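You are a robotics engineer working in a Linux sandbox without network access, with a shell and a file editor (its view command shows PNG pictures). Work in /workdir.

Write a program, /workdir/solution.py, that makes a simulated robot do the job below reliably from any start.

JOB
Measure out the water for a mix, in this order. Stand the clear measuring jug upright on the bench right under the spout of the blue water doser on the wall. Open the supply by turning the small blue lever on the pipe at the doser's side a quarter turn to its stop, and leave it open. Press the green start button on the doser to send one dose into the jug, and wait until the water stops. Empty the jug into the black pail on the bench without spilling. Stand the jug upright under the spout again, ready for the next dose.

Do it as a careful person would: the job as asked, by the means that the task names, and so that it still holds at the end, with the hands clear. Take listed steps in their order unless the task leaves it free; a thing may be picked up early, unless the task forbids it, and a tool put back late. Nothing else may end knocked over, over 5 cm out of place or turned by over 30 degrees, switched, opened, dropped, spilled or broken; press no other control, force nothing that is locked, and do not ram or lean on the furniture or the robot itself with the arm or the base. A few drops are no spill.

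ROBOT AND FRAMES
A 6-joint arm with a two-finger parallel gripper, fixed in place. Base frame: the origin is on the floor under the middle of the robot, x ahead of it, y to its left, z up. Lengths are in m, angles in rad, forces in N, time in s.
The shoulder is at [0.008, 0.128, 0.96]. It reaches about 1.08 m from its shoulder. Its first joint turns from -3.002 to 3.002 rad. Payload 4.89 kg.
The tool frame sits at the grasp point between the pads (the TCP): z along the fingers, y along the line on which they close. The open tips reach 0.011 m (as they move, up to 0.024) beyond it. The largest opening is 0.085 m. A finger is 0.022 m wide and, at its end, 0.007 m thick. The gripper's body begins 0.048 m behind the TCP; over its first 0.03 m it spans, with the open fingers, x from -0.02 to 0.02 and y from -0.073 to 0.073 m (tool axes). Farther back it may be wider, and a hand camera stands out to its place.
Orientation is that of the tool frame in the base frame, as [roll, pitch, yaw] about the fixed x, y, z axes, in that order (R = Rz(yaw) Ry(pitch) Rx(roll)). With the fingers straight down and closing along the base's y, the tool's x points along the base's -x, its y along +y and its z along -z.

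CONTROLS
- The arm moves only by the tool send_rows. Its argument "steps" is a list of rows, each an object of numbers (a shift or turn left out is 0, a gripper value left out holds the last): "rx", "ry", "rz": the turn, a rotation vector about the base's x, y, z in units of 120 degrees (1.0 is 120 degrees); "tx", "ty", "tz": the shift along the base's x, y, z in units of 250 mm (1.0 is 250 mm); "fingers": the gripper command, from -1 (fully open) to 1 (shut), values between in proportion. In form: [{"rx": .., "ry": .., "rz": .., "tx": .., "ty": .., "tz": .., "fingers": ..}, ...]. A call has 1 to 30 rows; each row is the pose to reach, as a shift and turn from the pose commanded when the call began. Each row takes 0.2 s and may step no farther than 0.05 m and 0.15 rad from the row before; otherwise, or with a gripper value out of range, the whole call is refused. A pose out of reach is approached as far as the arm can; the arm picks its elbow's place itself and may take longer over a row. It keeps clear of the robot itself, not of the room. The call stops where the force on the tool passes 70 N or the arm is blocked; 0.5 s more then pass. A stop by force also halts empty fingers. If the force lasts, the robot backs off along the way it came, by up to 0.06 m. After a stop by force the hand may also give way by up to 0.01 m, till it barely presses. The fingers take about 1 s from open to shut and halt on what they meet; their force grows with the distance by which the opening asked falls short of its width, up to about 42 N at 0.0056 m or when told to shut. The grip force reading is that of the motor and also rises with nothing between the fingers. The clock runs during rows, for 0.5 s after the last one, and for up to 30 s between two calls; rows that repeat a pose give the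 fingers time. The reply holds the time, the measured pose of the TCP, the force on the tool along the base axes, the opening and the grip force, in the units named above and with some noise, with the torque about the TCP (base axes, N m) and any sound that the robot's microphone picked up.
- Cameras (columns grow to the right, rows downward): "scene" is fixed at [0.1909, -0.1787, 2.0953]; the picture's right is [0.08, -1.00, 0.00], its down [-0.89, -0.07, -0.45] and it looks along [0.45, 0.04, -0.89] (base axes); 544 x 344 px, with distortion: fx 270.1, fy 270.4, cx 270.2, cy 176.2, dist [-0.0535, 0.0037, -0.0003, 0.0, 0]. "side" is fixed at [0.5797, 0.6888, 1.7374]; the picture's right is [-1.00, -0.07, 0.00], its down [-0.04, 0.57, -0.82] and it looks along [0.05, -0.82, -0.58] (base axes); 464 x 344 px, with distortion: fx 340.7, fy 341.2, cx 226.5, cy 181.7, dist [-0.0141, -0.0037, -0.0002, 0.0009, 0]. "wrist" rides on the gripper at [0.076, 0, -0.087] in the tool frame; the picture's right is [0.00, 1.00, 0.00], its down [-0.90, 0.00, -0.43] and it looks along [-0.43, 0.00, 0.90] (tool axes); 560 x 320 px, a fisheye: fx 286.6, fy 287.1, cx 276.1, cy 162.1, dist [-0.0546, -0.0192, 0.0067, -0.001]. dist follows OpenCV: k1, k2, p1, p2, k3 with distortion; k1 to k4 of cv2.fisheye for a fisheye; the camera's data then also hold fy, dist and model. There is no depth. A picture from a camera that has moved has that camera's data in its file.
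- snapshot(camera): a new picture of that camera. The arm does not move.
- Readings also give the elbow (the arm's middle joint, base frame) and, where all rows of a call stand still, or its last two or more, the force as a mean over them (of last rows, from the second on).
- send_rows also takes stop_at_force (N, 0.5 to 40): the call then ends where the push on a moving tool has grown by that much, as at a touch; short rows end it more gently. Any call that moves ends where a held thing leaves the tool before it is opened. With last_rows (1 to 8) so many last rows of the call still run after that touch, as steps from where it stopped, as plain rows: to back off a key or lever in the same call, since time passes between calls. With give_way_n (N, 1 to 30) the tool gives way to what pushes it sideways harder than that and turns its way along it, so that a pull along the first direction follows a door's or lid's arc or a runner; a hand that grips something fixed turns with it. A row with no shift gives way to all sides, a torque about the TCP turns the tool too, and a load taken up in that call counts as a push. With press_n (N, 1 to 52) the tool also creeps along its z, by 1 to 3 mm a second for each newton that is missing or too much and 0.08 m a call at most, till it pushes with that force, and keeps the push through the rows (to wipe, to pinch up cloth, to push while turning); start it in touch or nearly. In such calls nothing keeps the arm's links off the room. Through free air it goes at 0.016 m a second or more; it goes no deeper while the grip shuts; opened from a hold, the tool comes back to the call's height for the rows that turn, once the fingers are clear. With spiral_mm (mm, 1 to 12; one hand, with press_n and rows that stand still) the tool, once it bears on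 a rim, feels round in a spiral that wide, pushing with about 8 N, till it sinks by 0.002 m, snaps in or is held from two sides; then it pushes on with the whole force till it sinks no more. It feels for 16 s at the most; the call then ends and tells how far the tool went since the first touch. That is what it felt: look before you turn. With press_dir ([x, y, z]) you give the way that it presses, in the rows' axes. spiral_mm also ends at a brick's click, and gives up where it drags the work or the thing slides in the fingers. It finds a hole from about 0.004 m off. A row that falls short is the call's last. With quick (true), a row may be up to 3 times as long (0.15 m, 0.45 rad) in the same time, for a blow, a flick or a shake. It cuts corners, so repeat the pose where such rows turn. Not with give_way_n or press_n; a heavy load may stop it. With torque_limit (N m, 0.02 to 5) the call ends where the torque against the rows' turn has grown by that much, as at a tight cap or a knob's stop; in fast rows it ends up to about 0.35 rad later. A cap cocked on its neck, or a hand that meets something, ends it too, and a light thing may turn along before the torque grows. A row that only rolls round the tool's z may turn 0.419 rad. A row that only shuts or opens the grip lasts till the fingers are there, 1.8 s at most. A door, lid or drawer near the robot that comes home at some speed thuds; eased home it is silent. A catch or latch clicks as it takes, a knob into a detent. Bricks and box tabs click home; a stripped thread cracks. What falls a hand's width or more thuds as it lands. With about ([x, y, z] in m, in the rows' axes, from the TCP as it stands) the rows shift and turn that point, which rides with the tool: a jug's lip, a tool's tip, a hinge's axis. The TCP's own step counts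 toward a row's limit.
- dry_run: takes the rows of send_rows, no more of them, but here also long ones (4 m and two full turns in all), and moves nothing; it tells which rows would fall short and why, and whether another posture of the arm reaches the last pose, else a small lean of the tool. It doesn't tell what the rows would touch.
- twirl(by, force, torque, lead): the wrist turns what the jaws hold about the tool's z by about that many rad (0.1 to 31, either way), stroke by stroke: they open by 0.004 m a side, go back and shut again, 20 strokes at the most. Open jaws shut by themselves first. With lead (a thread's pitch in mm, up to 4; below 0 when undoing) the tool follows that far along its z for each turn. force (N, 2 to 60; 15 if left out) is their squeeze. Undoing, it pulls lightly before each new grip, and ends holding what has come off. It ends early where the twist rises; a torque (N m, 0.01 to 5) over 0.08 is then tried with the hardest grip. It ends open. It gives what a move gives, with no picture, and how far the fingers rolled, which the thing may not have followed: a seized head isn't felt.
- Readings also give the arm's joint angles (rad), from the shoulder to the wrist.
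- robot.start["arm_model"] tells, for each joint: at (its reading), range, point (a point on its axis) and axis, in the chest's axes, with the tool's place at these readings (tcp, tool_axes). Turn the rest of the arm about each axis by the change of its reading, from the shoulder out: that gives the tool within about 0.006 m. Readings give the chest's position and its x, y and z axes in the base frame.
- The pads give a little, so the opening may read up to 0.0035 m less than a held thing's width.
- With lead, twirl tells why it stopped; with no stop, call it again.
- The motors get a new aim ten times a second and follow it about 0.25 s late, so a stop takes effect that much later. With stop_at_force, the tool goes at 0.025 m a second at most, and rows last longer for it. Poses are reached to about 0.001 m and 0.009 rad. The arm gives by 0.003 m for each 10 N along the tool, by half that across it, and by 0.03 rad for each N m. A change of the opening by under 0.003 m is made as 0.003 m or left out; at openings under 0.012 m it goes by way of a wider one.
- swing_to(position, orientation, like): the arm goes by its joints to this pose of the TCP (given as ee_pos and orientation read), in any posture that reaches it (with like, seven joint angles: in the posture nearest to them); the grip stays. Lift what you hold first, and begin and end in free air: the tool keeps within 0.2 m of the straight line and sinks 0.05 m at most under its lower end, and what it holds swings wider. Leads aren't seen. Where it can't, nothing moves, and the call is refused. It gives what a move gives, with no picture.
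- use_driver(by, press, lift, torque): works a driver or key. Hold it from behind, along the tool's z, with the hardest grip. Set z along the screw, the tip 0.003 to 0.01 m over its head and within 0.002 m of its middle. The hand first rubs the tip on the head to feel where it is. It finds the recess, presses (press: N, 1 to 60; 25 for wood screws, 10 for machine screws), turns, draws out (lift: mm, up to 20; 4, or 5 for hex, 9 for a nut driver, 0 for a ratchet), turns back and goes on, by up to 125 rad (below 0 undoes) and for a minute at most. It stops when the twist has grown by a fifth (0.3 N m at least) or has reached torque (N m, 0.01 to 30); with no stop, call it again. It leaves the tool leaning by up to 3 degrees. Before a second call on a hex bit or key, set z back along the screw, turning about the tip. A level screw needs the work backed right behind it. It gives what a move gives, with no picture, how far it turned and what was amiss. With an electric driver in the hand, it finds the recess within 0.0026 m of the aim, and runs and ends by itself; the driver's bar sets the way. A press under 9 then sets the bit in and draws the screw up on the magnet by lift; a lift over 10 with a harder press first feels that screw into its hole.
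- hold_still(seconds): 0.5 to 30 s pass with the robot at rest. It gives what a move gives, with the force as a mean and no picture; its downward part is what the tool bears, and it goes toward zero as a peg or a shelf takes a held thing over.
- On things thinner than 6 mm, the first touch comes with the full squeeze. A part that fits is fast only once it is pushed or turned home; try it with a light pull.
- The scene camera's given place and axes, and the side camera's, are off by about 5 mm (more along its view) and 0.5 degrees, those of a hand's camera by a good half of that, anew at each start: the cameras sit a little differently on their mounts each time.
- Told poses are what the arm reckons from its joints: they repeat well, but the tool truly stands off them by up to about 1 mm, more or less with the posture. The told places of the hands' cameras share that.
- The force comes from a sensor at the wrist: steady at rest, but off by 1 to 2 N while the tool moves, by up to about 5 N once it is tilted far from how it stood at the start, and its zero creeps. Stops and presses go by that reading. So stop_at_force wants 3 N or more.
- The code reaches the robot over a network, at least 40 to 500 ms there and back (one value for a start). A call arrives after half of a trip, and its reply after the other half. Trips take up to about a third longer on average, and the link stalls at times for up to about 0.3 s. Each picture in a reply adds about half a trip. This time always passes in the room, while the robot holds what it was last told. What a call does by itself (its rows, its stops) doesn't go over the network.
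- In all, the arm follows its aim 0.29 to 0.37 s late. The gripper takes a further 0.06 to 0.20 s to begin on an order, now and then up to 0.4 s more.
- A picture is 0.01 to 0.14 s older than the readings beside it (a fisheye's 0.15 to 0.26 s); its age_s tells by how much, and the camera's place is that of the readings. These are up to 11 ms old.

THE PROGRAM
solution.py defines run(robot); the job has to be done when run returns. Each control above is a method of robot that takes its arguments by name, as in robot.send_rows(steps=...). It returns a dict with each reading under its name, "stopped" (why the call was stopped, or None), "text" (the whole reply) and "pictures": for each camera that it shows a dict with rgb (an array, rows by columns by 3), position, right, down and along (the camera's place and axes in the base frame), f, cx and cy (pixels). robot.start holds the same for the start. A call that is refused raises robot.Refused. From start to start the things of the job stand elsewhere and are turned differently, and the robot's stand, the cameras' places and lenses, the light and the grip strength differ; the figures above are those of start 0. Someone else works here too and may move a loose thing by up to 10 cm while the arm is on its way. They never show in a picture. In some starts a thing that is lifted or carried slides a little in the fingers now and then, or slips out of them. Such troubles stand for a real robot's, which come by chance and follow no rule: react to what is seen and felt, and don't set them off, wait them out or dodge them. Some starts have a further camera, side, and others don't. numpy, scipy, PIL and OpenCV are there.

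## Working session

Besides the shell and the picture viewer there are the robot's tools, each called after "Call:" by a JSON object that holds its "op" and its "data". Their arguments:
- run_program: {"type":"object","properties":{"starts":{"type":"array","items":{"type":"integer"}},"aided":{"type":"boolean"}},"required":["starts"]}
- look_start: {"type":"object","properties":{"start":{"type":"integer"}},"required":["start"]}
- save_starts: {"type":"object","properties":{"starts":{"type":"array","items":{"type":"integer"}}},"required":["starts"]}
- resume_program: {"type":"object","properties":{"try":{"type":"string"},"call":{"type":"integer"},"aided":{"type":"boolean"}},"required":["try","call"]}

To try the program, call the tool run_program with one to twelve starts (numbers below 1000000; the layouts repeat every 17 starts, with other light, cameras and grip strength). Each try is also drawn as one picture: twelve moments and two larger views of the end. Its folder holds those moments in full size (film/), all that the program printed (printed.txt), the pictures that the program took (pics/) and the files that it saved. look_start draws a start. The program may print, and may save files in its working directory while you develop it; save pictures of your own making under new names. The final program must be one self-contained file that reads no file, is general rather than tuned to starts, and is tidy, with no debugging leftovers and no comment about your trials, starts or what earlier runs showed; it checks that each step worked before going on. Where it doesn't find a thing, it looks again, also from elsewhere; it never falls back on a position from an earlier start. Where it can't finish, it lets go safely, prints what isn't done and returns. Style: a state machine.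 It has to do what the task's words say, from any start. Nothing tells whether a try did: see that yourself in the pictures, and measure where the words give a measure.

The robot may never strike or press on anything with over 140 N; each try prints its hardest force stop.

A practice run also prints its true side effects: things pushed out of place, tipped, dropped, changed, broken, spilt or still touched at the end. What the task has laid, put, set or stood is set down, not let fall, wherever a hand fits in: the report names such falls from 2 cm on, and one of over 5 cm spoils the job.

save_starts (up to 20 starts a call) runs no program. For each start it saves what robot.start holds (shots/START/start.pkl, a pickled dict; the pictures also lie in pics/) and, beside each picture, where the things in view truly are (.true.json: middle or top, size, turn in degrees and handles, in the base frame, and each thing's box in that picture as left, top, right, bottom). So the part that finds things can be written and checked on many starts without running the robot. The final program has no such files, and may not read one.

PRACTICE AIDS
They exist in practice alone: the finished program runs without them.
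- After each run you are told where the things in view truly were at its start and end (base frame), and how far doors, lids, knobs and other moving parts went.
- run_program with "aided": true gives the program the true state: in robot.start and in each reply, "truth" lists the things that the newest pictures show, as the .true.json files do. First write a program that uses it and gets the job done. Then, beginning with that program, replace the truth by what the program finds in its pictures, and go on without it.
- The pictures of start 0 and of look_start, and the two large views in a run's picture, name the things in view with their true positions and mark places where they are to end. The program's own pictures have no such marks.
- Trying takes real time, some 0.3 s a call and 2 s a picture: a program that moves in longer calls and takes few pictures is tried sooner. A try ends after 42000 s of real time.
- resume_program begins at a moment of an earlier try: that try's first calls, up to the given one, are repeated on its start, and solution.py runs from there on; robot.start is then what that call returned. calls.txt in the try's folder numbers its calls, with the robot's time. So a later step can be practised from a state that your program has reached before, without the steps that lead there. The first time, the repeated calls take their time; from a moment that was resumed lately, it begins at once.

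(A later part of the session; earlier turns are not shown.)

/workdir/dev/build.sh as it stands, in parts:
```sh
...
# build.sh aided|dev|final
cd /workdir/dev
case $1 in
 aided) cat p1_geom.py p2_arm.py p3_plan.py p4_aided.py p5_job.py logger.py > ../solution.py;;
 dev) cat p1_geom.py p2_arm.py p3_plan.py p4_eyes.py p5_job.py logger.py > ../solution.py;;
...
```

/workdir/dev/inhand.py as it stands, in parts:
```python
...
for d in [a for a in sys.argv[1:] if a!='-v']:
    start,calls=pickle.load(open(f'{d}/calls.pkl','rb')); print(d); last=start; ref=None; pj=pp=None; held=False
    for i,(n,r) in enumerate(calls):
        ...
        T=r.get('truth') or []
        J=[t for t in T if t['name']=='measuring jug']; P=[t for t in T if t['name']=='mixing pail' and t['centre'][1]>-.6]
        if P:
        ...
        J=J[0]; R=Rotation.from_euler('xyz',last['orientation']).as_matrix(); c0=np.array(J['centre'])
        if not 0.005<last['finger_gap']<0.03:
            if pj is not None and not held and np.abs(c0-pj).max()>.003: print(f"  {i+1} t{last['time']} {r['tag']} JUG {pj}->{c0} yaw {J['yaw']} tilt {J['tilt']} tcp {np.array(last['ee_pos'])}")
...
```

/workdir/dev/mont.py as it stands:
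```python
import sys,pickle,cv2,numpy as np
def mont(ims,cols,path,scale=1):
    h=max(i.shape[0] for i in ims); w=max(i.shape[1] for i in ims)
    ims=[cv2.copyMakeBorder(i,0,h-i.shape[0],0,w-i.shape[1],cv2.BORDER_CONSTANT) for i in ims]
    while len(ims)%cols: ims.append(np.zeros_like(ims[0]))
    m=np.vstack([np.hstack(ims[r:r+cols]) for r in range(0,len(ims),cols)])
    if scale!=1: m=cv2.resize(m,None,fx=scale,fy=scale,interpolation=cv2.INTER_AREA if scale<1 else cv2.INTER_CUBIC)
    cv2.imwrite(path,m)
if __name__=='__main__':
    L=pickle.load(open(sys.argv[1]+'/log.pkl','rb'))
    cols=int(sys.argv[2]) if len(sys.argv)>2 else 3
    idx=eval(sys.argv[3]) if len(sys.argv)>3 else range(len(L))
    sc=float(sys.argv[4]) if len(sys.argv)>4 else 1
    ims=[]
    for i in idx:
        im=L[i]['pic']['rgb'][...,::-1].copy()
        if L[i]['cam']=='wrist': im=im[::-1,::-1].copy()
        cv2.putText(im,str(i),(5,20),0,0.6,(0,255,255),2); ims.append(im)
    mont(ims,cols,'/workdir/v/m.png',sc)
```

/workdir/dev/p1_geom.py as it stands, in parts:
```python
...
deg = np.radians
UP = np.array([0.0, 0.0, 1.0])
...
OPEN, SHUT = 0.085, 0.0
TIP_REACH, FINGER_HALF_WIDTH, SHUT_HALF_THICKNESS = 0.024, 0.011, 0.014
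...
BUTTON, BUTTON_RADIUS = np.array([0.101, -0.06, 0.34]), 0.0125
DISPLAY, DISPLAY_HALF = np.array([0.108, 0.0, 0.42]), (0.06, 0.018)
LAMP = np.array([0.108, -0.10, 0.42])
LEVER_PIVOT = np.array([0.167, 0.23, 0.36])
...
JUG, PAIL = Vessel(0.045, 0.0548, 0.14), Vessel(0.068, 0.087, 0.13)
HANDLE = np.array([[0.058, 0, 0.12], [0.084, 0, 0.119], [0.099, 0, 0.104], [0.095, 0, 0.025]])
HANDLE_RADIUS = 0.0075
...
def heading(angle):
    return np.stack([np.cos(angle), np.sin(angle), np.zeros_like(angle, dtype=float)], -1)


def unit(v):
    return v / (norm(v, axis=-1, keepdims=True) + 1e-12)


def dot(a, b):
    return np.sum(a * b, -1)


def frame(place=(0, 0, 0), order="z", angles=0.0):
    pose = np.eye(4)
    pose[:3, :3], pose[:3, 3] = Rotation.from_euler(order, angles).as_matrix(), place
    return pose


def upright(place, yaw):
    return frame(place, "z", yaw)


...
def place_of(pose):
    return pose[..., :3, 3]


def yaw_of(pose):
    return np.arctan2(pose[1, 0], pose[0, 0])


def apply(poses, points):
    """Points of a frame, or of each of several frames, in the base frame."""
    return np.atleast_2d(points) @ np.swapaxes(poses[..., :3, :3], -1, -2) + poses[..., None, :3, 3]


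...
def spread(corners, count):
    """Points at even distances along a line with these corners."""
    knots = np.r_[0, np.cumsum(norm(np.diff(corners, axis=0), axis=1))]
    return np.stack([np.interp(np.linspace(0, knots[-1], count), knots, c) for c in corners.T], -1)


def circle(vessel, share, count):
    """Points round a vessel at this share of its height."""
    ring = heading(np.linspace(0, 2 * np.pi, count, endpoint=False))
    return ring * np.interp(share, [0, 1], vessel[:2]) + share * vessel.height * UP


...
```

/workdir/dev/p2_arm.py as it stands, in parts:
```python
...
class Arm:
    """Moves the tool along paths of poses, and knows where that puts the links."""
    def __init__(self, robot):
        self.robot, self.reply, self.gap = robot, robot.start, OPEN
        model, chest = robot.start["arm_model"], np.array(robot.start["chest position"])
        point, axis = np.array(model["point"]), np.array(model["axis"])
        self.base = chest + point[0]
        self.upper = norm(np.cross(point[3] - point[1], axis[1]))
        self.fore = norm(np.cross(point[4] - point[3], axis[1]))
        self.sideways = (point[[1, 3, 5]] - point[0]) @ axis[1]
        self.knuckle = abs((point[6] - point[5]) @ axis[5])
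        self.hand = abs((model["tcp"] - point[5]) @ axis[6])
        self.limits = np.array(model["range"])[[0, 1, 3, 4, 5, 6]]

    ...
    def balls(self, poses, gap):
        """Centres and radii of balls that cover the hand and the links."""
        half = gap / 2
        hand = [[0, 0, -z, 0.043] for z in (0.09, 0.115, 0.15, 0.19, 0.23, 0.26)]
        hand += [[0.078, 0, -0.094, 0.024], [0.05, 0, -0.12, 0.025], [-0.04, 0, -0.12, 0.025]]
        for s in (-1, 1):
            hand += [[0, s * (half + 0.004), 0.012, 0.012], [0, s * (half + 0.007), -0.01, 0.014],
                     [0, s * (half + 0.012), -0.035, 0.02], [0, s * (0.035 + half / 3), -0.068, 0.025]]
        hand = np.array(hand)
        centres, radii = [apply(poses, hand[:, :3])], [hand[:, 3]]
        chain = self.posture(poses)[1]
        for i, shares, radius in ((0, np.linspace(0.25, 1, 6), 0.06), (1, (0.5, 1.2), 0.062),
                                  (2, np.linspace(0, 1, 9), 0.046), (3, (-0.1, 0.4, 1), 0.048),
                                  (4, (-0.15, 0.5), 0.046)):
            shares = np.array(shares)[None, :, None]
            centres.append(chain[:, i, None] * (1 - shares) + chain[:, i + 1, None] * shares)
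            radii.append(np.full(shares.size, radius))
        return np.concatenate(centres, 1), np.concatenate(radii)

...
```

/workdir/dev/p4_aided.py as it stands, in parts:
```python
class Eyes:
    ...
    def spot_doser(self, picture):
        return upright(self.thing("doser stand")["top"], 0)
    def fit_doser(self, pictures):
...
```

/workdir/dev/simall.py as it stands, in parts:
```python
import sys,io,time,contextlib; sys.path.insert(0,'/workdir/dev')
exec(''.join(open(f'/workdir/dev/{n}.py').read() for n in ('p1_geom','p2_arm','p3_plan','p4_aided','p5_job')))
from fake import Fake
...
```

```bash
cd /workdir/dev && cat > p4a.py <<'EOF'


# ---------------------------------------------------------------- pictures

class Picture:
    """A camera's picture, with its lens and with the parts that the robot hides."""

    def __init__(self, shot, balls, mount=np.eye(4)):
        axes = np.array([shot[key] for key in ("right", "down", "along")]).T
        self.told = frame(shot["position"], "xyz", Rotation.from_matrix(axes).as_euler("xyz"))
        self.pose = self.told @ mount
        self.fisheye, self.lens = shot["model"] == "fisheye", np.array(shot["dist"], float)
        self.focus, self.centre = np.array([shot["f"], shot["fy"]]), np.array([shot["cx"], shot["cy"]])
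        self.rgb = cv2.GaussianBlur(shot["rgb"].astype(np.float32), (0, 0), 0.8)
        red, green, blue = np.moveaxis(self.rgb, -1, 0)
        total = red + green + blue + 40
        self.tones = np.dstack([0.3 * np.log(total), (red - blue) / total, (green - (red + blue) / 2) / total])
        height, width = red.shape
        rays = self.rays(np.dstack(np.meshgrid(np.arange(0, width, 2.0), np.arange(0, height, 2.0))))
        away = balls[0] - place_of(self.pose)
        ahead = rays @ away.T
        hit = (dot(away, away) - ahead ** 2 < balls[1] ** 2) & (ahead > 0) & (norm(away, axis=1) > balls[1])
        free = np.where(hit, ahead, 99.0).min(-1)
        if self.fisheye:
            free[rays @ self.pose[:3, 2] < np.cos(deg(55))] = 0
        self.free = cv2.resize(free.astype(np.float32), (width, height), interpolation=cv2.INTER_NEAREST)

    def project(self, points, pose=None):
        pose = self.pose if pose is None else pose
        x, y, z = np.moveaxis((points - place_of(pose)) @ pose[:3, :3], -1, 0)
        k, r = self.lens, np.hypot(x, y) + 1e-9
        angle = np.minimum(np.arctan2(r, z), 1.3)
        if self.fisheye:
            scale = angle * np.polyval([k[3], k[2], k[1], k[0], 1], angle ** 2) / r
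            return np.stack([x * scale, y * scale], -1) * self.focus + self.centre
        slope = np.minimum(np.tan(angle), 1.8)
        x, y, r2 = x * slope / r, y * slope / r, slope ** 2
        scale = np.polyval([k[4], k[1], k[0], 1], r2) + 2 * (k[2] * y + k[3] * x)
        return np.stack([x * scale + k[3] * r2, y * scale + k[2] * r2], -1) * self.focus + self.centre

    def rays(self, pixels):
        flat = ((pixels - self.centre) / self.focus).reshape(-1, 1, 2)
        undistort = cv2.fisheye.undistortPoints if self.fisheye else cv2.undistortPoints
        slopes = undistort(flat, np.eye(3), self.lens).reshape(pixels.shape)
        return unit(slopes @ self.pose[:3, :2].T + self.pose[:3, 2])

    @staticmethod
    def read(image, pixels):
        """An image's values at these pixels; zero outside it."""
        flat = pixels.reshape(-1, 2).astype(np.float32)
        grid = np.pad(flat, ((0, -len(flat) % 512), (0, 0))).reshape(-1, 512, 2)
        values = cv2.remap(image, grid, None, cv2.INTER_LINEAR)
        return values.reshape(grid.size // 2, -1)[:len(flat)].reshape(pixels.shape[:-1] + image.shape[2:])

    def sees(self, points):
        return self.read(self.free, self.project(points)) > norm(points - place_of(self.pose), axis=-1)

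    def edges(self, outline):
        """An outline's pixels, their normals, and how much each counts."""
        pixels = self.project(outline.points)
        along = unit(self.project(outline.points + 1e-3 * outline.tangents) - pixels)
        return pixels, along[..., ::-1] * [1, -1], outline.weights * self.sees(outline.points)


# Points on the edges of a thing as one camera sees it, with the edges' directions.
Outline = namedtuple("Outline", "points tangents weights")


def placed(poses, *parts):
    """One outline from parts that are given in the thing's own frame."""
    shape = poses.shape[:-2]
    points = [np.broadcast_to(p[0], shape + p[0].shape[-2:]) for p in parts]
    tangents = np.concatenate([np.broadcast_to(p[1], q.shape) for p, q in zip(parts, points)], -2)
    weights = np.concatenate([np.broadcast_to(p[2], q.shape[:-1]) for p, q in zip(parts, points)], -1)
    return Outline(apply(poses, np.concatenate(points, -2)), tangents @ np.swapaxes(poses[..., :3, :3], -1, -2),
                   weights.astype(float))


def vessel_edges(vessel, eye):
    """The rim, the two flanks and the near side of the foot, seen from the eye."""
    radius = lambda z: vessel.foot + (vessel.rim - vessel.foot) * z / vessel.height
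    ring = np.linspace(0, 2 * np.pi, 36, endpoint=False)
    parts = [(vessel.rim * heading(ring) + vessel.height * UP, heading(ring + np.pi / 2), 1.0)]
    bearing = np.arctan2(eye[..., 1], eye[..., 0])
    half = np.arccos(np.clip(radius(eye[..., 2]) / np.hypot(eye[..., 0], eye[..., 1]), -1, 1))
    shown = np.clip(half - 0.4, 0, 1)
    z = vessel.height * np.linspace(0.1, 0.9, 10)[:, None]
    for side in (-1, 1):
        out = heading(bearing + side * half)
        parts.append((out * radius(z) + z * UP, side * (out * (radius(1) - radius(0)) + UP), shown))
    arc = bearing + half * np.linspace(-0.85, 0.85, 11)
    return parts + [(vessel.foot * heading(arc), heading(arc + np.pi / 2), shown)]


def handle_edges(eye):
    """Both sides and the end of the jug's handle, where the wall doesn't hide them."""
    line = spread(HANDLE, 15)
    along, sight = unit(np.gradient(line, axis=0)), unit(eye - line)
    across = np.cross(along, sight)
    ray = line[:, None] + np.linspace(0.015, 0.16, 9)[:, None] * sight[..., None, :]
    hidden = ((np.hypot(ray[..., 0], ray[..., 1]) < JUG.rim - 0.003) & (ray[..., 2] < JUG.height)).any(-1)
    weights = norm(across, axis=-1) * ~hidden
    parts = [(line + side * HANDLE_RADIUS * unit(across), side * along, weights) for side in (-1, 1)]
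    return parts


def eye_of(picture, poses):
    """The camera's place in a thing's frame."""
    return (place_of(picture.pose) - place_of(poses))[..., None, :] @ poses[..., :3, :3]


def body_outline(picture, poses):
    return placed(poses, *vessel_edges(JUG, eye_of(picture, poses)))


def handle_outline(picture, poses):
    return placed(poses, *handle_edges(eye_of(picture, poses)))


def jug_outline(picture, poses):
    eye = eye_of(picture, poses)
    return placed(poses, *vessel_edges(JUG, eye), *handle_edges(eye))


def pail_outline(picture, poses):
    return placed(poses, *vessel_edges(PAIL, eye_of(picture, poses)))
EOF
cat > data.py <<'EOF'
import sys,pickle,glob,time; sys.path.insert(0,'/workdir/dev')
import os
_parts=['p1_geom','p2_arm','p3_plan']+(['p4_eyes'] if os.path.exists('/workdir/dev/p4_eyes.py') else ['p4a'])
exec(''.join(open(f'/workdir/dev/{n}.py').read() for n in _parts))
from mont import mont
np.set_printoptions(precision=4,suppress=True,linewidth=170)
AIDED=sorted(glob.glob('/workdir/runs/008_*')+glob.glob('/workdir/runs/009_*')+glob.glob('/workdir/runs/010_*'),key=lambda d:int(d.split('start')[1]))
class Run:
    def __init__(s,d):
        s.d=d; s.name=d.split('/')[-1]; s.L=pickle.load(open(d+'/log.pkl','rb')); s.start,s.calls=pickle.load(open(d+'/calls.pkl','rb')); s.arm=Arm(s)
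        st=[t for l in s.L for t in l['truth'] or [] if t['name']=='doser stand']
        s.doser=upright(st[0]['top'],0) if st else None
    def pic(s,i,mount=np.eye(4)):
        l=s.L[i]; s.arm.reply=l['reply']; c,r=s.arm.balls(s.arm.pose[None],l['reply']['finger_gap'])
        return Picture(l['pic'],(c[0],r),mount if l['cam']=='wrist' else np.eye(4))
    def idx(s,tag,cam='wrist'): return [i for i,l in enumerate(s.L) if l['tag'].startswith(tag) and l['cam']==cam]
    def jug(s,i):
        t=[t for t in s.L[i]['truth'] if t['name']=='measuring jug']
        if not t: return None
        t=t[0]; yaw=deg(t['yaw']); c=np.array(t['centre'])-0.0272*heading(yaw); return upright(c-.07*UP,yaw)
    def pail(s,i):
        t=[t for t in s.L[i]['truth'] if t['name']=='mixing pail' and t['centre'][1]>-.57]
        return upright([*t[0]['centre'][:2],.86],0) if t else None
def draw(p,outlines,scale=2,mask=True,flip=True,crop=None,text=''):
    im=np.clip(p.rgb[...,::-1],0,255).astype(np.uint8).copy()
    if mask: im[p.free<.2,2]=np.minimum(im[p.free<.2,2].astype(int)+50,255)
    im=cv2.resize(im,None,fx=scale,fy=scale,interpolation=cv2.INTER_CUBIC)
    for o,col in zip(outlines,[(0,0,255),(0,255,0),(255,0,255),(255,255,0)]):
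        px,n,w=p.edges(o)
        for u,ww in zip(px,w):
            if ww>.1: cv2.circle(im,tuple(np.round(((u+.5)*scale-.5)*16).astype(int)),int(16*max(1,scale*.5)),col,-1,cv2.LINE_AA,4)
    if crop:
        c=(p.project(outlines[0].points).mean(0)*scale).astype(int); h=crop*scale
        im=cv2.copyMakeBorder(im,h,h,h,h,0); c=np.clip(c,0,[im.shape[1]-2*h,im.shape[0]-2*h]); im=im[c[1]:c[1]+2*h,c[0]:c[0]+2*h]
    if flip and p.fisheye: im=im[::-1,::-1].copy()
    cv2.putText(im,text,(5,18),0,0.55,(0,255,255),2)
    return im
def show(ims,cols,scale=1): mont(ims,cols,'/workdir/v/m.png',scale)
EOF
cat > /tmp/v1.py <<'EOF'
exec(open('/workdir/dev/data.py').read())
ims=[]
for k in (0,4,9,13):
    r=Run(AIDED[k]); i=r.idx('check_jug')[0]; p=r.pic(i); ims.append(draw(p,[jug_outline(p,r.jug(i))],2,crop=110))
    i=r.idx('lift_full')[2]; p=r.pic(i); ims.append(draw(p,[jug_outline(p,r.jug(i))],2,crop=110))
    i=r.idx('finish')[0]; p=r.pic(i); ims.append(draw(p,[pail_outline(p,r.pail(i))],2,crop=110))
    i=r.idx('pour')[1]; p=r.pic(i); ims.append(draw(p,[pail_outline(p,r.pail(i))],2,crop=110))
show(ims,4,.85)
EOF
python3 /tmp/v1.py
```

```text
(no output)
```

View /workdir/v/m.png

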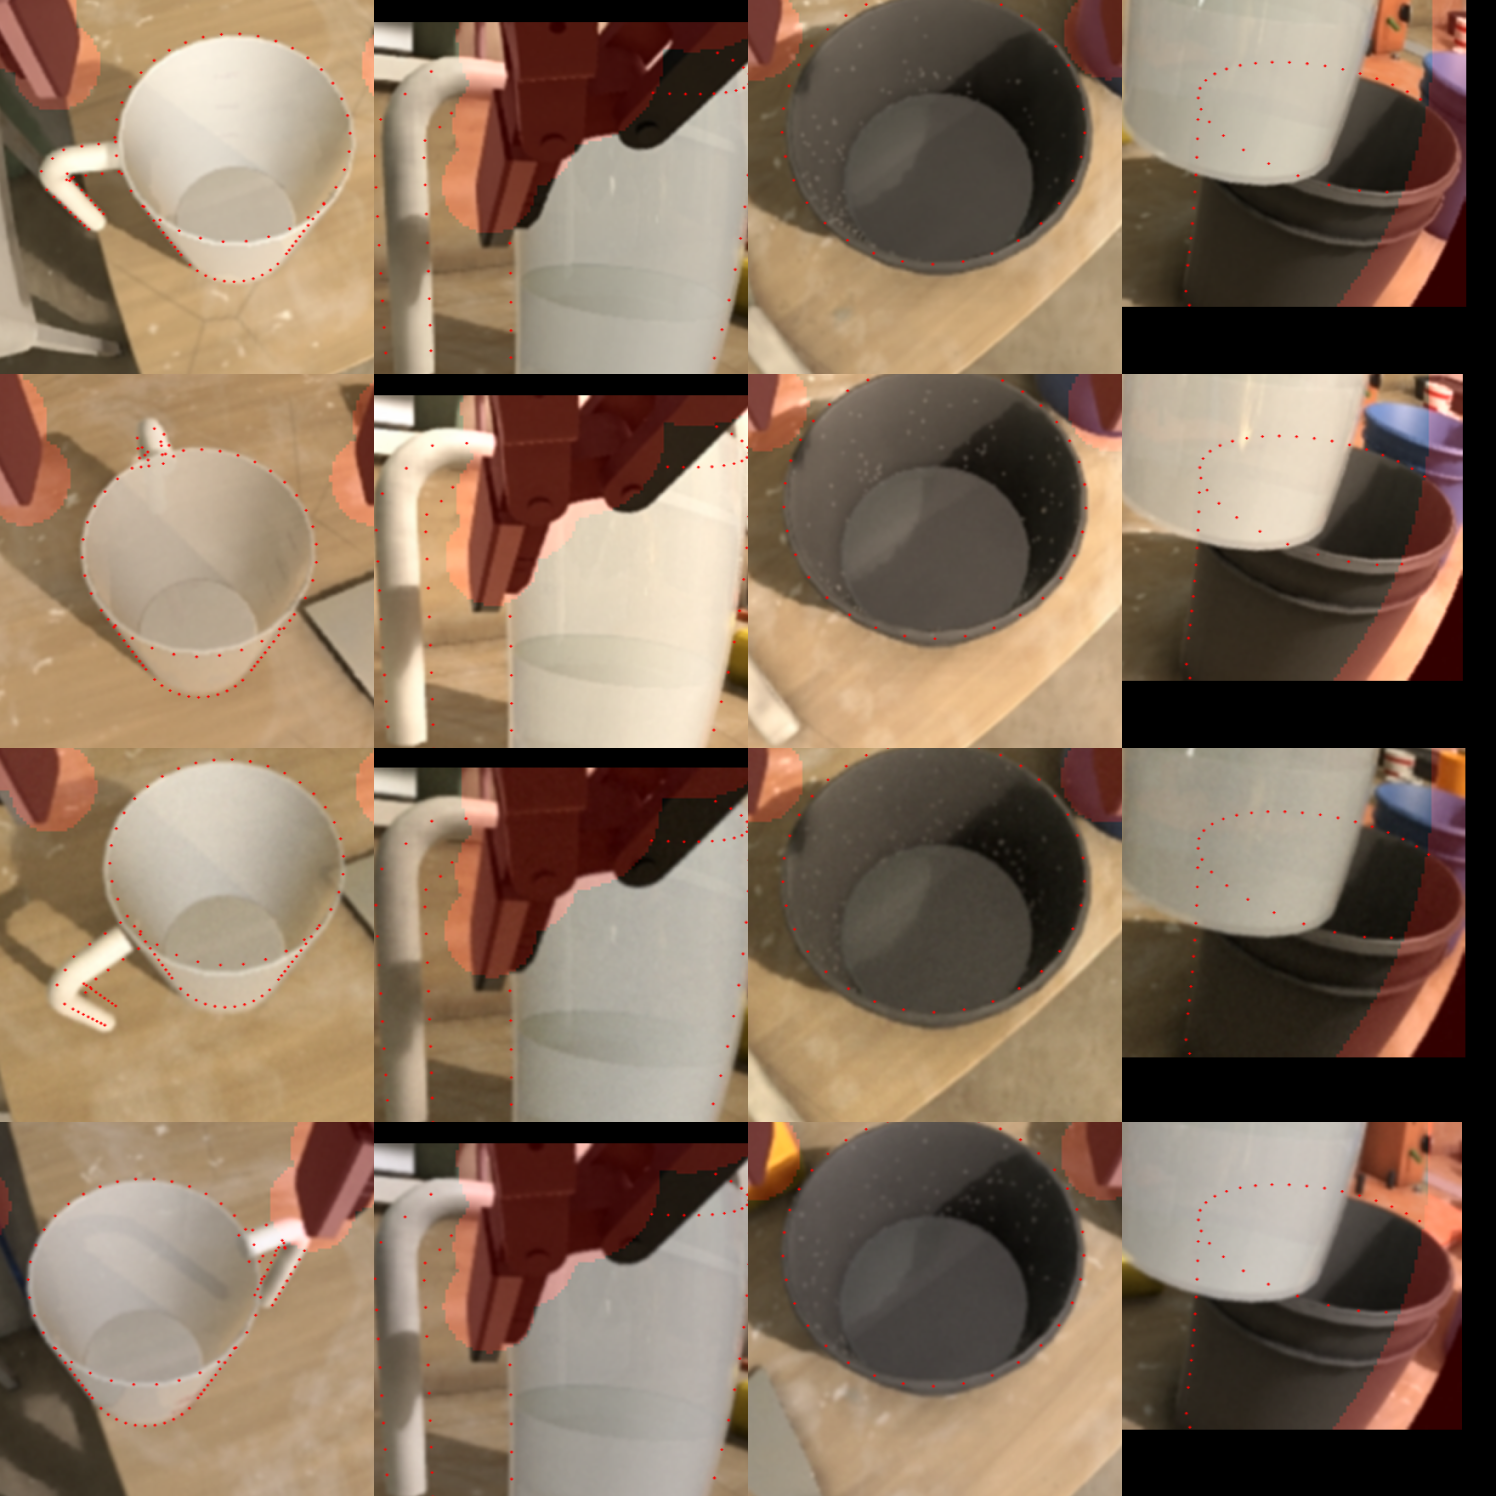

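```bash
cd /workdir/dev && python3 - <<'EOF'
s=open('p2_arm.py').read()
a=s.index("        half = gap / 2\n"); b=s.index("        hand = np.array(hand)\n")
s=s[:a]+'''        half, tip = gap / 2, TIP_REACH - 0.013 * (gap / OPEN) ** 2
        hand = [[0, 0, -z, 0.043] for z in (0.09, 0.115, 0.15, 0.19, 0.23, 0.26)]
        hand += [[0.078, 0, -0.094, 0.024], [0.05, 0, -0.12, 0.025], [-0.04, 0, -0.12, 0.025]]
        for s in (-1, 1):
            hand += [[0, s * (half + 0.004), tip - 0.007, 0.015], [0, s * (half + 0.007), tip - 0.028, 0.017],
                     [0, s * (half + 0.016), tip - 0.052, 0.022], [0, s * (0.036 + half / 3), -0.058, 0.028]]
'''+s[b:]
open('p2_arm.py','w').write(s)
s=open('p4a.py').read().replace("deg(55)","deg(57)"); open('p4a.py','w').write(s)
EOF
cat > /tmp/v2.py <<'EOF'
exec(open('/workdir/dev/data.py').read())
acc={}; pics={}
for d in AIDED:
    r=Run(d); row=[]
    for i,l in enumerate(r.L):
        if l['cam']=='wrist' and d in AIDED[:1]+AIDED[4:5]:
            g=round(l['reply']['finger_gap'],2); im=l['pic']['rgb']
            k=(d,g); acc[k]=np.maximum(acc.get(k,0),im); pics[k]=(r,i)
    for cam in ('wrist','scene'):
        i=r.idx('survey',cam)[0]; p=r.pic(i)
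        G=apply(r.doser,np.array([[x,y,0] for x in np.arange(-.44,.18,.02) for y in np.arange(-.6,.24,.02)])); v=p.sees(G)
        wood=np.median(p.read(p.tones,p.project(G[v])),0)
        J=apply(r.jug(i),np.vstack([circle(JUG,s,6)*[.5,.5,1] for s in (.4,.9)])); P=apply(r.pail(i),np.vstack([circle(PAIL,s,6)*[.6,.6,1] for s in (.4,.9)]))
        tj=p.read(p.tones,p.project(J))-wood; tp=p.read(p.tones,p.project(P))-wood
        row.append(f"{cam[0]} wood {np.round(wood,2)} jug{p.sees(J).mean():.1f} {np.round(np.median(tj,0),2)} pail{p.sees(P).mean():.1f} {np.round(np.median(tp,0),2)}")
    print(r.name[9:],' | '.join(row).replace('  ',' ').replace('0.','.'))
ims=[]
for k in acc:
    if k[0]==AIDED[0] and k[1] in(0.01,0.04,0.05,0.06,0.09):
        r,i=pics[k]; p=r.pic(i); p.rgb=acc[k].astype(np.float32); ims.append(draw(p,[],1,text=str(k[1]))[:200])
show(ims,2,1)
EOF
python3 /tmp/v2.py
```

```text
0 w wood [1.83 .15 .01] jug1.0 [ .05 -.09 -.01] pail1.0 [-.42 -.08 -.01] | s wood [1.77 .16 .01] jug1.0 [ .04 -.08 -. ] pail.6 [-.29 -.09 -. ]
1 w wood [1.83 .15 .01] jug1.0 [ .05 -.09 -. ] pail1.0 [-.41 -.08 -. ] | s wood [1.89 .14 .01] jug1.0 [ .01 -.06 -. ] pail1.0 [-.44 -.08 -. ]
2 w wood [1.83 .13 .01] jug.5 [ .1 -.11 -.01] pail1.0 [-.35 -.08 -. ] | s wood [1.77 .16 .01] jug1.0 [ .02 -.09 -. ] pail1.0 [-.41 -.09 . ]
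3 w wood [1.84 .14 .01] jug1.0 [ .07 -.09 -. ] pail1.0 [-.43 -.08 -. ] | s wood [1.83 .11 .02] jug1.0 [ .05 -.08 -. ] pail1.0 [-.42 -.08 -. ]
4 w wood [1.88 .15 .01] jug1.0 [ .1 -.1 -. ] pail1.0 [-.42 -.07 -. ] | s wood [1.81 .15 .01] jug1.0 [ .03 -.08 -. ] pail1.0 [-.38 -.08 -. ]
5 w wood [1.87 .12 .01] jug1.0 [ .04 -.09 -.01] pail1.0 [-.26 -.08 -.01] | s wood [1.79 .15 .01] jug.0 [-.11 -.11 -. ] pail1.0 [-.4 -.09 -. ]
6 w wood [1.85 .08 .01] jug1.0 [ .08 -.09 -.01] pail1.0 [-.43 -.08 -. ] | s wood [1.82 .13 .01] jug1.0 [ .05 -.09 -. ] pail1.0 [-.45 -.08 -. ]
7 w wood [1.79 .13 .01] jug1.0 [ .11 -.11 -.01] pail1.0 [-.43 -.08 -.01] | s wood [1.77 .14 .01] jug1.0 [ .04 -.08 -. ] pail1.0 [-.4 -.09 -.01]
8 w wood [1.83 .16 .01] jug1.0 [ .09 -.12 -.01] pail1.0 [-.44 -.08 -. ] | s wood [1.77 .16 .01] jug1.0 [ .04 -.08 -. ] pail1.0 [-.43 -.09 -. ]
9 w wood [1.81 .16 .01] jug1.0 [ .06 -.1 -.01] pail1.0 [-.42 -.08 -. ] | s wood [1.8 .15 .02] jug1.0 [ .06 -.08 -. ] pail1.0 [-.44 -.09 -. ]
10 w wood [1.8 .13 .01] jug.1 [ .05 -.1 -.01] pail1.0 [-.43 -.08 -. ] | s wood [1.76 .1 .02] jug1.0 [ .03 -.08 -. ] pail1.0 [-.42 -.08 -. ]
11 w wood [1.84 .13 .01] jug.4 [ .1 -.1 -.01] pail1.0 [-.43 -.08 -. ] | s wood [1.77 .14 .01] jug1.0 [ .03 -.08 -. ] pail1.0 [-.43 -.09 -. ]
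12 w wood [1.86 .11 .01] jug1.0 [ .09 -.09 -.01] pail1.0 [-.44 -.07 -. ] | s wood [1.84 .11 .02] jug1.0 [ .04 -.08 -.01] pail1.0 [-.48 -.08 -. ]
13 w wood [1.83 .12 .01] jug1.0 [ .08 -.1 -.01] pail1.0 [-.42 -.08 -.01] | s wood [1.8 .14 .01] jug.0 [-.11 -.1 -.01] pail1.0 [-.41 -.09 -. ]
14 w wood [1.84 .15 .01] jug1.0 [ .06 -.09 -. ] pail1.0 [-.33 -.08 -.01] | s wood [1.8 .15 .01] jug1.0 [ .04 -.08 -. ] pail1.0 [-.4 -.09 -.01]
15 w wood [1.83 .14 .01] jug.8 [ .07 -.11 -.01] pail1.0 [-.43 -.08 -. ] | s wood [1.82 .15 .01] jug1.0 [ .04 -.08 -. ] pail1.0 [-.43 -.08 -. ]
16 w wood [1.81 .15 .01] jug.0 [-.04 -.1 -.01] pail1.0 [-.34 -.08 -. ] | s wood [ 1.79 .17 -. ] jug1.0 [ .05 -.11 -. ] pail1.0 [-.41 -.09 . ]
```

View /workdir/v/m.png

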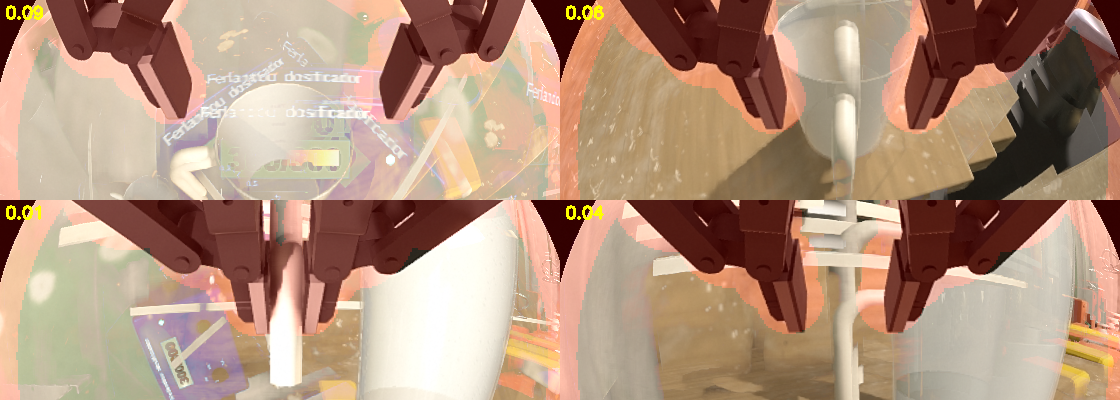

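```bash
cd /workdir/dev && sed -i 's/\[0, s \* (0.036 + half \/ 3), -0.058, 0.028\]/[0, s * (0.04 + half \/ 4), -0.056, 0.029]/' p2_arm.py && python3 - <<'EOF'
s=open('p4a.py').read()
s+='''

def ring_edges(centre, radius, count):
    """A circle that faces along x."""
    angles = np.linspace(0, 2 * np.pi, count, endpoint=False)
    return centre + radius * np.roll(heading(angles), 1, -1), np.roll(heading(angles + np.pi / 2), 1, -1), 1.0


def panel_outline(picture, poses):
    """The display, the start button and the lamp on the doser's face."""
    corners = DISPLAY + DISPLAY_HALF * np.array([[0, 1, 1], [0, -1, 1], [0, -1, -1], [0, 1, -1]])
    sides = [(np.linspace(a, b, 14)[1:-1], unit(b - a), 1.0) for a, b in zip(corners, np.roll(corners, -1, 0))]
    return placed(poses, *sides, ring_edges(BUTTON, BUTTON_RADIUS, 20), ring_edges(LAMP, LAMP_RADIUS, 8))


# ---------------------------------------------------------------- fitting outlines

FAINT = 0.006  # the least change of tone over one pixel that counts as an edge


def nearest_edges(picture, outline, reach):
    """For each point of an outline the best edge within reach: its pixel, normal and weight."""
    pixels, normals, weights = picture.edges(outline)
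    steps = np.arange(-reach - 1, reach + 1.1, 0.5)
    profile = picture.read(picture.tones, pixels[:, None] + steps[:, None] * normals[:, None])
    slope, steps = norm(profile[:, 2:] - profile[:, :-2], axis=-1), steps[1:-1]
    left, middle, right = slope[:, :-2], slope[:, 1:-1], slope[:, 2:]
    peaks = middle * (middle > left) * (middle >= right)
    best = np.argmax(peaks / (1 + (2 * steps[1:-1] / reach) ** 2), 1)[:, None]
    left, middle, right, peaks = (np.take_along_axis(a, best, 1)[:, 0] for a in (left, middle, right, peaks))
    offset = steps[1:-1][best[:, 0]] + np.clip(0.25 * (right - left) / (2 * middle - left - right + 1e-9), -0.5, 0.5)
    return pixels + offset[:, None] * normals, normals, weights, peaks ** 2 / (peaks ** 2 + FAINT ** 2)


def fit(pictures, outline_of, pose_of, doubts, reaches=(7, 5, 3, 3)):
    """Fit an outline to the edges in the pictures.

    pose_of(values, picture) places the thing; doubts are the likely sizes of the values.
    Returns the values, and for each point of the outline its weight and how well it fits.
    """
    doubts, scaled = np.array(doubts), np.zeros(len(doubts))
    nudges = np.vstack([np.zeros(len(doubts)), 0.01 * np.eye(len(doubts))])

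    def misses(trials):
        rows = []
        for picture, (pixels, normals, *_) in zip(pictures, edges):
            poses = np.array([pose_of(trial * doubts, picture) for trial in trials])
            rows.append(dot(picture.project(outline_of(picture, poses).points) - pixels, normals))
        return np.hstack(rows)

    for reach in reaches:
        edges = [nearest_edges(p, outline_of(p, pose_of(scaled * doubts, p)), reach) for p in pictures]
        weights, strength = (np.hstack([e[i] for e in edges]) for i in (2, 3))
        for _ in range(3):
            miss = misses(scaled + nudges)
            slopes = (miss[1:] - miss[0]) / 0.01
            weighed = slopes * weights * strength / (1 + (4 * miss[0] / reach) ** 2)
            scaled -= np.linalg.solve(weighed @ slopes.T + np.eye(len(doubts)), weighed @ miss[0] + scaled)
    return scaled * doubts, weights, strength / (1 + (misses([scaled])[0] / 1.5) ** 4)


def mean_of(values, weights, spare=2.0):
    """A weighted mean that sinks toward zero where there is little to go by."""
    return dot(values, weights) / (weights.sum(-1) + spare)


def nudge(values):
    """A small shift and turn as a pose."""
    return frame(values[:3], "xyz", values[3:6])


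def panel_marks(picture):
    """The pixels of the display and the green button in a blue housing, or None."""
    blue = (picture.tones[..., 1] < -0.13).astype(np.uint8)
    contours, family = cv2.findContours(blue, cv2.RETR_CCOMP, cv2.CHAIN_APPROX_NONE)
    holes = {}
    for contour, links in zip(contours, family[0] if contours else []):
        moments = cv2.moments(contour)
        if links[3] >= 0 and moments["m00"] > 40:
            inside = cv2.drawContours(np.zeros_like(blue), [contour], 0, 1, -1) > 0
            middle = np.array([moments["m10"], moments["m01"]]) / moments["m00"]
            holes.setdefault(links[3], []).append((moments["m00"], np.median(picture.tones[inside, 2]), middle))
    for group in holes.values():
        display, button = max(group, key=lambda h: h[0]), max(group, key=lambda h: h[1])
        if button[1] > 0.08 and 3 < display[0] / button[0] < 20:
            return np.array([display[2], button[2]])
    return None


def find_doser(pictures):
    """The doser's frame and the true seat of the wrist camera on its mount, or None."""
    marked = [(p, marks) for p in pictures if (marks := panel_marks(p)) is not None]
    if not marked:
        return None
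    picture, marks = marked[0]
    ray = picture.rays(marks)[0]
    facing_yaw = np.arctan2(ray[1], ray[0])
    guess = np.r_[place_of(picture.pose) + 0.35 * ray - apply(frame(angles=facing_yaw), DISPLAY)[0], facing_yaw]

    def misses(values):
        points = apply(upright(values[:3], values[3]), [DISPLAY, BUTTON + [0.003, 0, 0]])
        return np.hstack([(p.project(points) - marks).ravel() for p, marks in marked] + [values[3] - facing_yaw])

    values = least_squares(misses, guess).x
    rough = upright(values[:3], values[3]) @ frame(DISPLAY)
    doser_of = lambda v: rough @ upright(v[:3], v[3]) @ frame(-DISPLAY)
    values, weights, fits = fit(
        pictures, panel_outline, lambda v, p: p.pose @ inv(p.pose @ nudge(v[4:])) @ doser_of(v),
        [0.02] * 3 + [0.3] + [0.003] * 3 + [0.005] * 3, reaches=(7, 5, 3, 3, 2))
    return (doser_of(values), nudge(values[4:]), mean_of(fits, weights))
'''
open('p4a.py','w').write(s)
s=open('p1_geom.py').read()
s=s.replace("np.array([0.108, 0.0, 0.42]), (0.06, 0.018)","np.array([0.108, 0.0, 0.42]), np.array([0, 0.06, 0.018])").replace("LAMP = np.array([0.108, -0.10, 0.42])","LAMP, LAMP_RADIUS = np.array([0.108, -0.10, 0.42]), 0.006")
open('p1_geom.py','w').write(s)
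EOF
cat > /tmp/v3.py <<'EOF'
exec(open('/workdir/dev/data.py').read())
ims=[]
for d in AIDED:
    r=Run(d); row=[]
    for idx in (r.idx('find_doser'),r.idx('measure_doser')):
        P=[r.pic(i) for i in idx]; t=time.time(); o=find_doser(P)
        if o is None: row.append('none'); continue
        e=inv(r.doser)@o[0]; row.append(f"{np.round(place_of(e)*1e3,1)} yaw {np.degrees(yaw_of(e)):.2f} sup {o[2]:.2f} marks {sum(panel_marks(p) is not None for p in P)}")
    print(r.name[9:],' | '.join(row),np.round(place_of(o[1])*1e3,1),np.round(np.degrees(Rotation.from_matrix(o[1][:3,:3]).as_rotvec()),2),round(time.time()-t,2))
    if d in AIDED[:2]:
        for i in idx: p=r.pic(i,o[1]); ims.append(draw(p,[panel_outline(p,o[0])],2,crop=120,mask=False))
show(ims,3,1)
EOF
python3 /tmp/v3.py
```

```text
Traceback (most recent call last):
  File "/tmp/v3.py", line 9, in <module>
    print(r.name[9:],' | '.join(row),np.round(place_of(o[1])*1e3,1),np.round(np.degrees(Rotation.from_matrix(o[1][:3,:3]).as_rotvec()),2),round(time.time()-t,2))
                                                       ~^^^
TypeError: 'NoneType' object is not subscriptable
```

View /workdir/v/m.png

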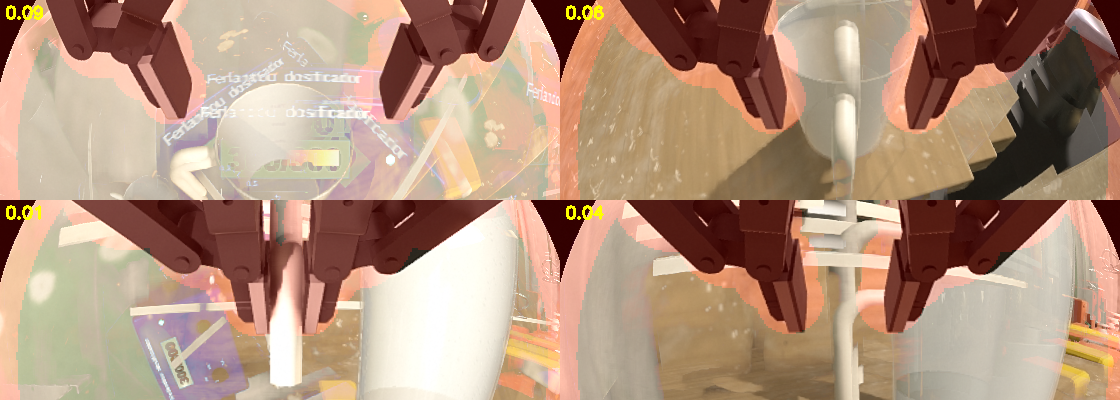

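```bash
cd /workdir/dev && cat > /tmp/v4.py <<'EOF'
exec(open('/workdir/dev/data.py').read())
ims=[]
for d in AIDED:
    r=Run(d); row=[]
    i=r.idx('measure_doser')[1]; p=r.pic(i)
    for nm,pt in (('house',[.11,0,.37]),('button',BUTTON),('disp',DISPLAY+[0,.052,0]),('wall',[.24,-.2,.45]),('lever',LEVER_PIVOT+[0,0,.04])):
        row.append(f"{nm} {np.round(p.read(p.tones,p.project(apply(r.doser,pt)))[0],2)}")
    print(r.name[9:],' '.join(row).replace('  ',' ').replace('0.','.'),[panel_marks(r.pic(j)) is not None for j in range(4)])
    if d in AIDED[:1]+AIDED[4:5]+AIDED[9:10]:
        for j in (0,1,3): ims.append(draw(r.pic(j),[],1,mask=False))
show(ims,3,.8)
EOF
python3 /tmp/v4.py
```

```text
0 house [ 1.81 -.16 .01] button [1.76 .04 .18] disp [1.91 .05 .03] wall [1.62 .13 .01] lever [ 1.75 -.24 -.03] [False, False, False, False]
1 house [ 1.82 -.17 .01] button [1.78 .04 .18] disp [1.92 .05 .03] wall [1.47 .14 .02] lever [ 1.76 -.24 -.03] [False, False, False, False]
2 house [ 1.8 -.18 . ] button [1.75 .02 .18] disp [1.9 .04 .03] wall [1.87 .04 .03] lever [ 1.74 -.26 -.04] [False, False, False, True]
3 house [ 1.82 -.18 .01] button [1.78 .03 .18] disp [1.92 .05 .03] wall [1.9 .05 .04] lever [ 1.79 -.11 -.02] [False, False, False, False]
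4 house [ 1.83 -.16 .01] button [1.78 .04 .18] disp [1.93 .06 .03] wall [1.89 .06 .03] lever [ 1.77 -.23 -.03] [False, False, False, False]
5 house [ 1.84 -.2  . ] button [1.8 .01 .18] disp [1.94 .02 .03] wall [1.91 .03 .03] lever [ 1.91 -.03 -. ] [True, False, False, True]
6 house [ 1.85 -.23 -. ] button [ 1.8 -.02 .17] disp [ 1.94 -.01 .03] wall [ 1.9 -.01 .03] lever [ 1.79 -.3 -.04] [True, True, True, True]
7 house [ 1.78 -.19 -. ] button [1.73 .02 .17] disp [1.87 .03 .02] wall [1.85 .04 .03] lever [ 1.72 -.24 -.04] [False, False, False, True]
8 house [ 1.82 -.16 . ] button [1.78 .05 .18] disp [1.92 .06 .03] wall [1.89 .07 .03] lever [ 1.75 -.24 -.03] [False, False, False, False]
9 house [ 1.79 -.15 .01] button [1.75 .05 .18] disp [1.9 .06 .03] wall [1.46 .14 .03] lever [ 1.74 -.23 -.03] [False, False, False, False]
10 house [ 1.76 -.18 . ] button [1.71 .02 .18] disp [1.85 .04 .03] wall [1.46 .09 .04] lever [ 1.7 -.2 -.03] [True, False, False, True]
11 house [ 1.82 -.19 . ] button [1.77 .02 .18] disp [1.92 .03 .03] wall [1.89 .03 .03] lever [ 1.76 -.24 -.04] [True, False, False, True]
12 house [ 1.88 -.2 -. ] button [1.83 .01 .17] disp [1.97 .02 .02] wall [1.94 .02 .03] lever [ 1.82 -.28 -.04] [True, False, False, True]
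13 house [ 1.83 -.2 -. ] button [1.78 .01 .17] disp [1.92 .03 .02] wall [1.89 .03 .03] lever [ 1.77 -.27 -.04] [True, False, False, True]
14 house [ 1.84 -.17 .01] button [1.8 .04 .18] disp [1.93 .06 .03] wall [1.9 .06 .04] lever [ 1.77 -.23 -.03] [False, False, False, False]
15 house [ 1.8 -.18 .01] button [1.75 .03 .18] disp [1.9 .04 .03] wall [1.86 .05 .03] lever [ 1.74 -.25 -.03] [False, False, False, True]
16 house [ 1.81 -.16 . ] button [1.76 .04 .18] disp [1.91 .05 .03] wall [1.72 .08 .03] lever [ 1.84 -.05 -.01] [False, False, False, True]
```

View /workdir/v/m.png

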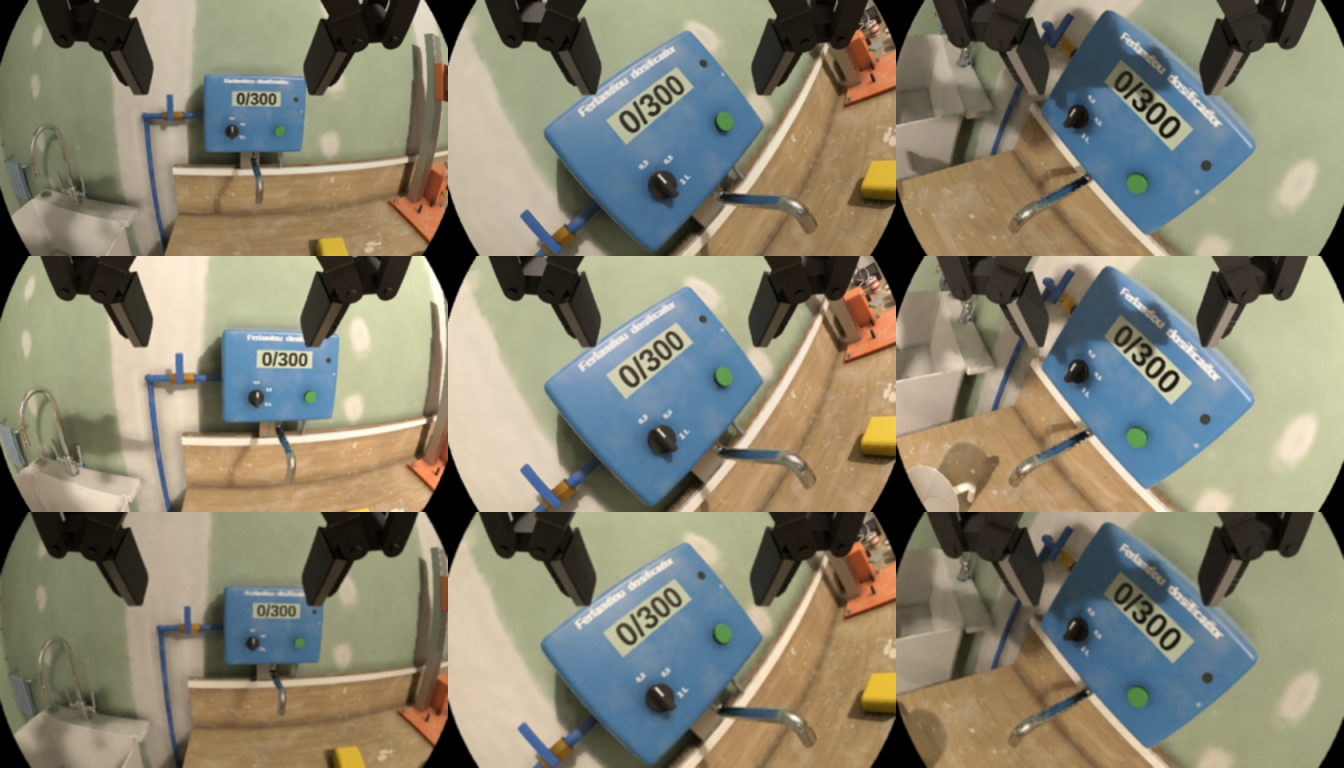

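```bash
cd /workdir/dev && python3 - <<'EOF'
s=open('p4a.py').read()
s=s.replace('''    blue = (picture.tones[..., 1] < -0.13).astype(np.uint8)
''','''    blue = picture.blue().astype(np.uint8)
''')
s=s.replace('''    def sees(self''','''    def blue(self):
        """The pixels that are much bluer than the bulk of the picture."""
        bluest, bulk = np.percentile(self.tones[self.free > 1, 1], [1, 60])
        return self.tones[..., 1] < min((bluest + bulk) / 2, bulk - 0.08)

    def sees(self''')
open('p4a.py','w').write(s)
EOF
python3 /tmp/v3.py
```

```text
0 [-10.9  -8.1   0.4] yaw 2.58 sup 0.94 marks 1 | [13.8 12.6 -1.5] yaw -9.87 sup 0.69 marks 3 [-0.2  1.1 -0.7] [-0.15 -0.02  0.24] 0.09
1 [-9.1  0.3  0.3] yaw 1.69 sup 0.90 marks 1 | [14.5 17.4 -0.2] yaw -10.07 sup 0.66 marks 3 [-0.6  1.4  0.4] [-0.17 -0.02 -0.01] 0.08
2 [-12.2  -3.2   0.3] yaw -0.32 sup 0.93 marks 1 | [10.1 14.3  1. ] yaw -9.90 sup 0.68 marks 3 [0.1 0.8 0.9] [-0.18  0.04  0.28] 0.09
3 none | [ 4.8 -1.3 -1.4] yaw -0.27 sup 0.89 marks 3 [-0.4 -1.4  0.6] [-0.08 -0.02 -0.15] 0.08
4 [-3.9 -0.4 -0.1] yaw 0.41 sup 0.93 marks 1 | [14.9 14.7 -1.3] yaw -9.60 sup 0.67 marks 3 [-0.5 -0.9 -1.7] [-0.08 -0.03  0.2 ] 0.08
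5 [-0.8 -5.   4.8] yaw 0.94 sup 0.93 marks 1 | [ 3.4  0.3 -1.7] yaw -0.12 sup 0.88 marks 3 [ 3.3 -5.4 -0.3] [ 0.11  0.1  -0.21] 0.08
6 [-7.5 -7.3 -1. ] yaw 4.13 sup 0.92 marks 1 | [ 2.1 -0.7 -3.2] yaw -0.01 sup 0.88 marks 3 [-0.4 -1.1  2. ] [-0.05 -0.05 -0.16] 0.08
7 none | [ 3.3  1.4 -1.4] yaw 0.21 sup 0.86 marks 3 [ 0.2 -0.1 -0.1] [ 0.03 -0.07  0.13] 0.08
8 [2.9 5.  3.8] yaw -2.22 sup 0.89 marks 1 | [ 1.7 -1.  -0.1] yaw 0.41 sup 0.88 marks 3 [ 0.2 -1.7  1.2] [ 0.03 -0.02  0.15] 0.08
9 [-14.5  -1.3  -0.2] yaw 0.06 sup 0.92 marks 1 | [12.3 16.4  1.7] yaw -10.58 sup 0.67 marks 3 [-1.   2.8  2.6] [-0.19 -0.02  0.07] 0.09
10 [-8.8 -6.  -2.3] yaw 2.32 sup 0.93 marks 1 | [17.7 15.7 -1.7] yaw -10.26 sup 0.66 marks 3 [-0.4  1.2 -0.7] [-0.11 -0.02  0.14] 0.09
11 [-14.3 -11.2   0.4] yaw 5.77 sup 0.90 marks 1 | [13.2 13.1 -2.2] yaw -9.70 sup 0.66 marks 3 [-0.8 -0.7 -1.4] [-0.11 -0.04  0.07] 0.08
12 [-11.9  -6.1   1.3] yaw 3.04 sup 0.92 marks 1 | [10.5 16.3 -0.8] yaw -9.90 sup 0.69 marks 3 [ 0.9 -2.1 -1.3] [-0.06  0.04  0.03] 0.08
13 [-7.4  1.9  3.1] yaw 0.24 sup 0.90 marks 1 | [12.3 15.2 -1.5] yaw -9.86 sup 0.68 marks 3 [-2.1 -1.  -2.1] [-0.07 -0.11  0.01] 0.08
14 [-8.6 -1.4  3.1] yaw 1.33 sup 0.91 marks 1 | [12.5 13.6  0.2] yaw -9.81 sup 0.66 marks 3 [-1.4 -1.2 -1.4] [-0.02 -0.05  0.07] 0.08
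15 [-6.5  2.8 -0.8] yaw -0.84 sup 0.88 marks 1 | [15.1 16.4 -2.2] yaw -10.06 sup 0.65 marks 3 [-0.8  0.4  0.8] [-0.14 -0.03  0.13] 0.09
16 [-4.9 -3.3 -1.4] yaw -0.39 sup 0.89 marks 1 | [17.1 14.6 -3.6] yaw -10.05 sup 0.66 marks 3 [ 1.8 -0.9  0.4] [-0.06  0.08  0.04] 0.09
```

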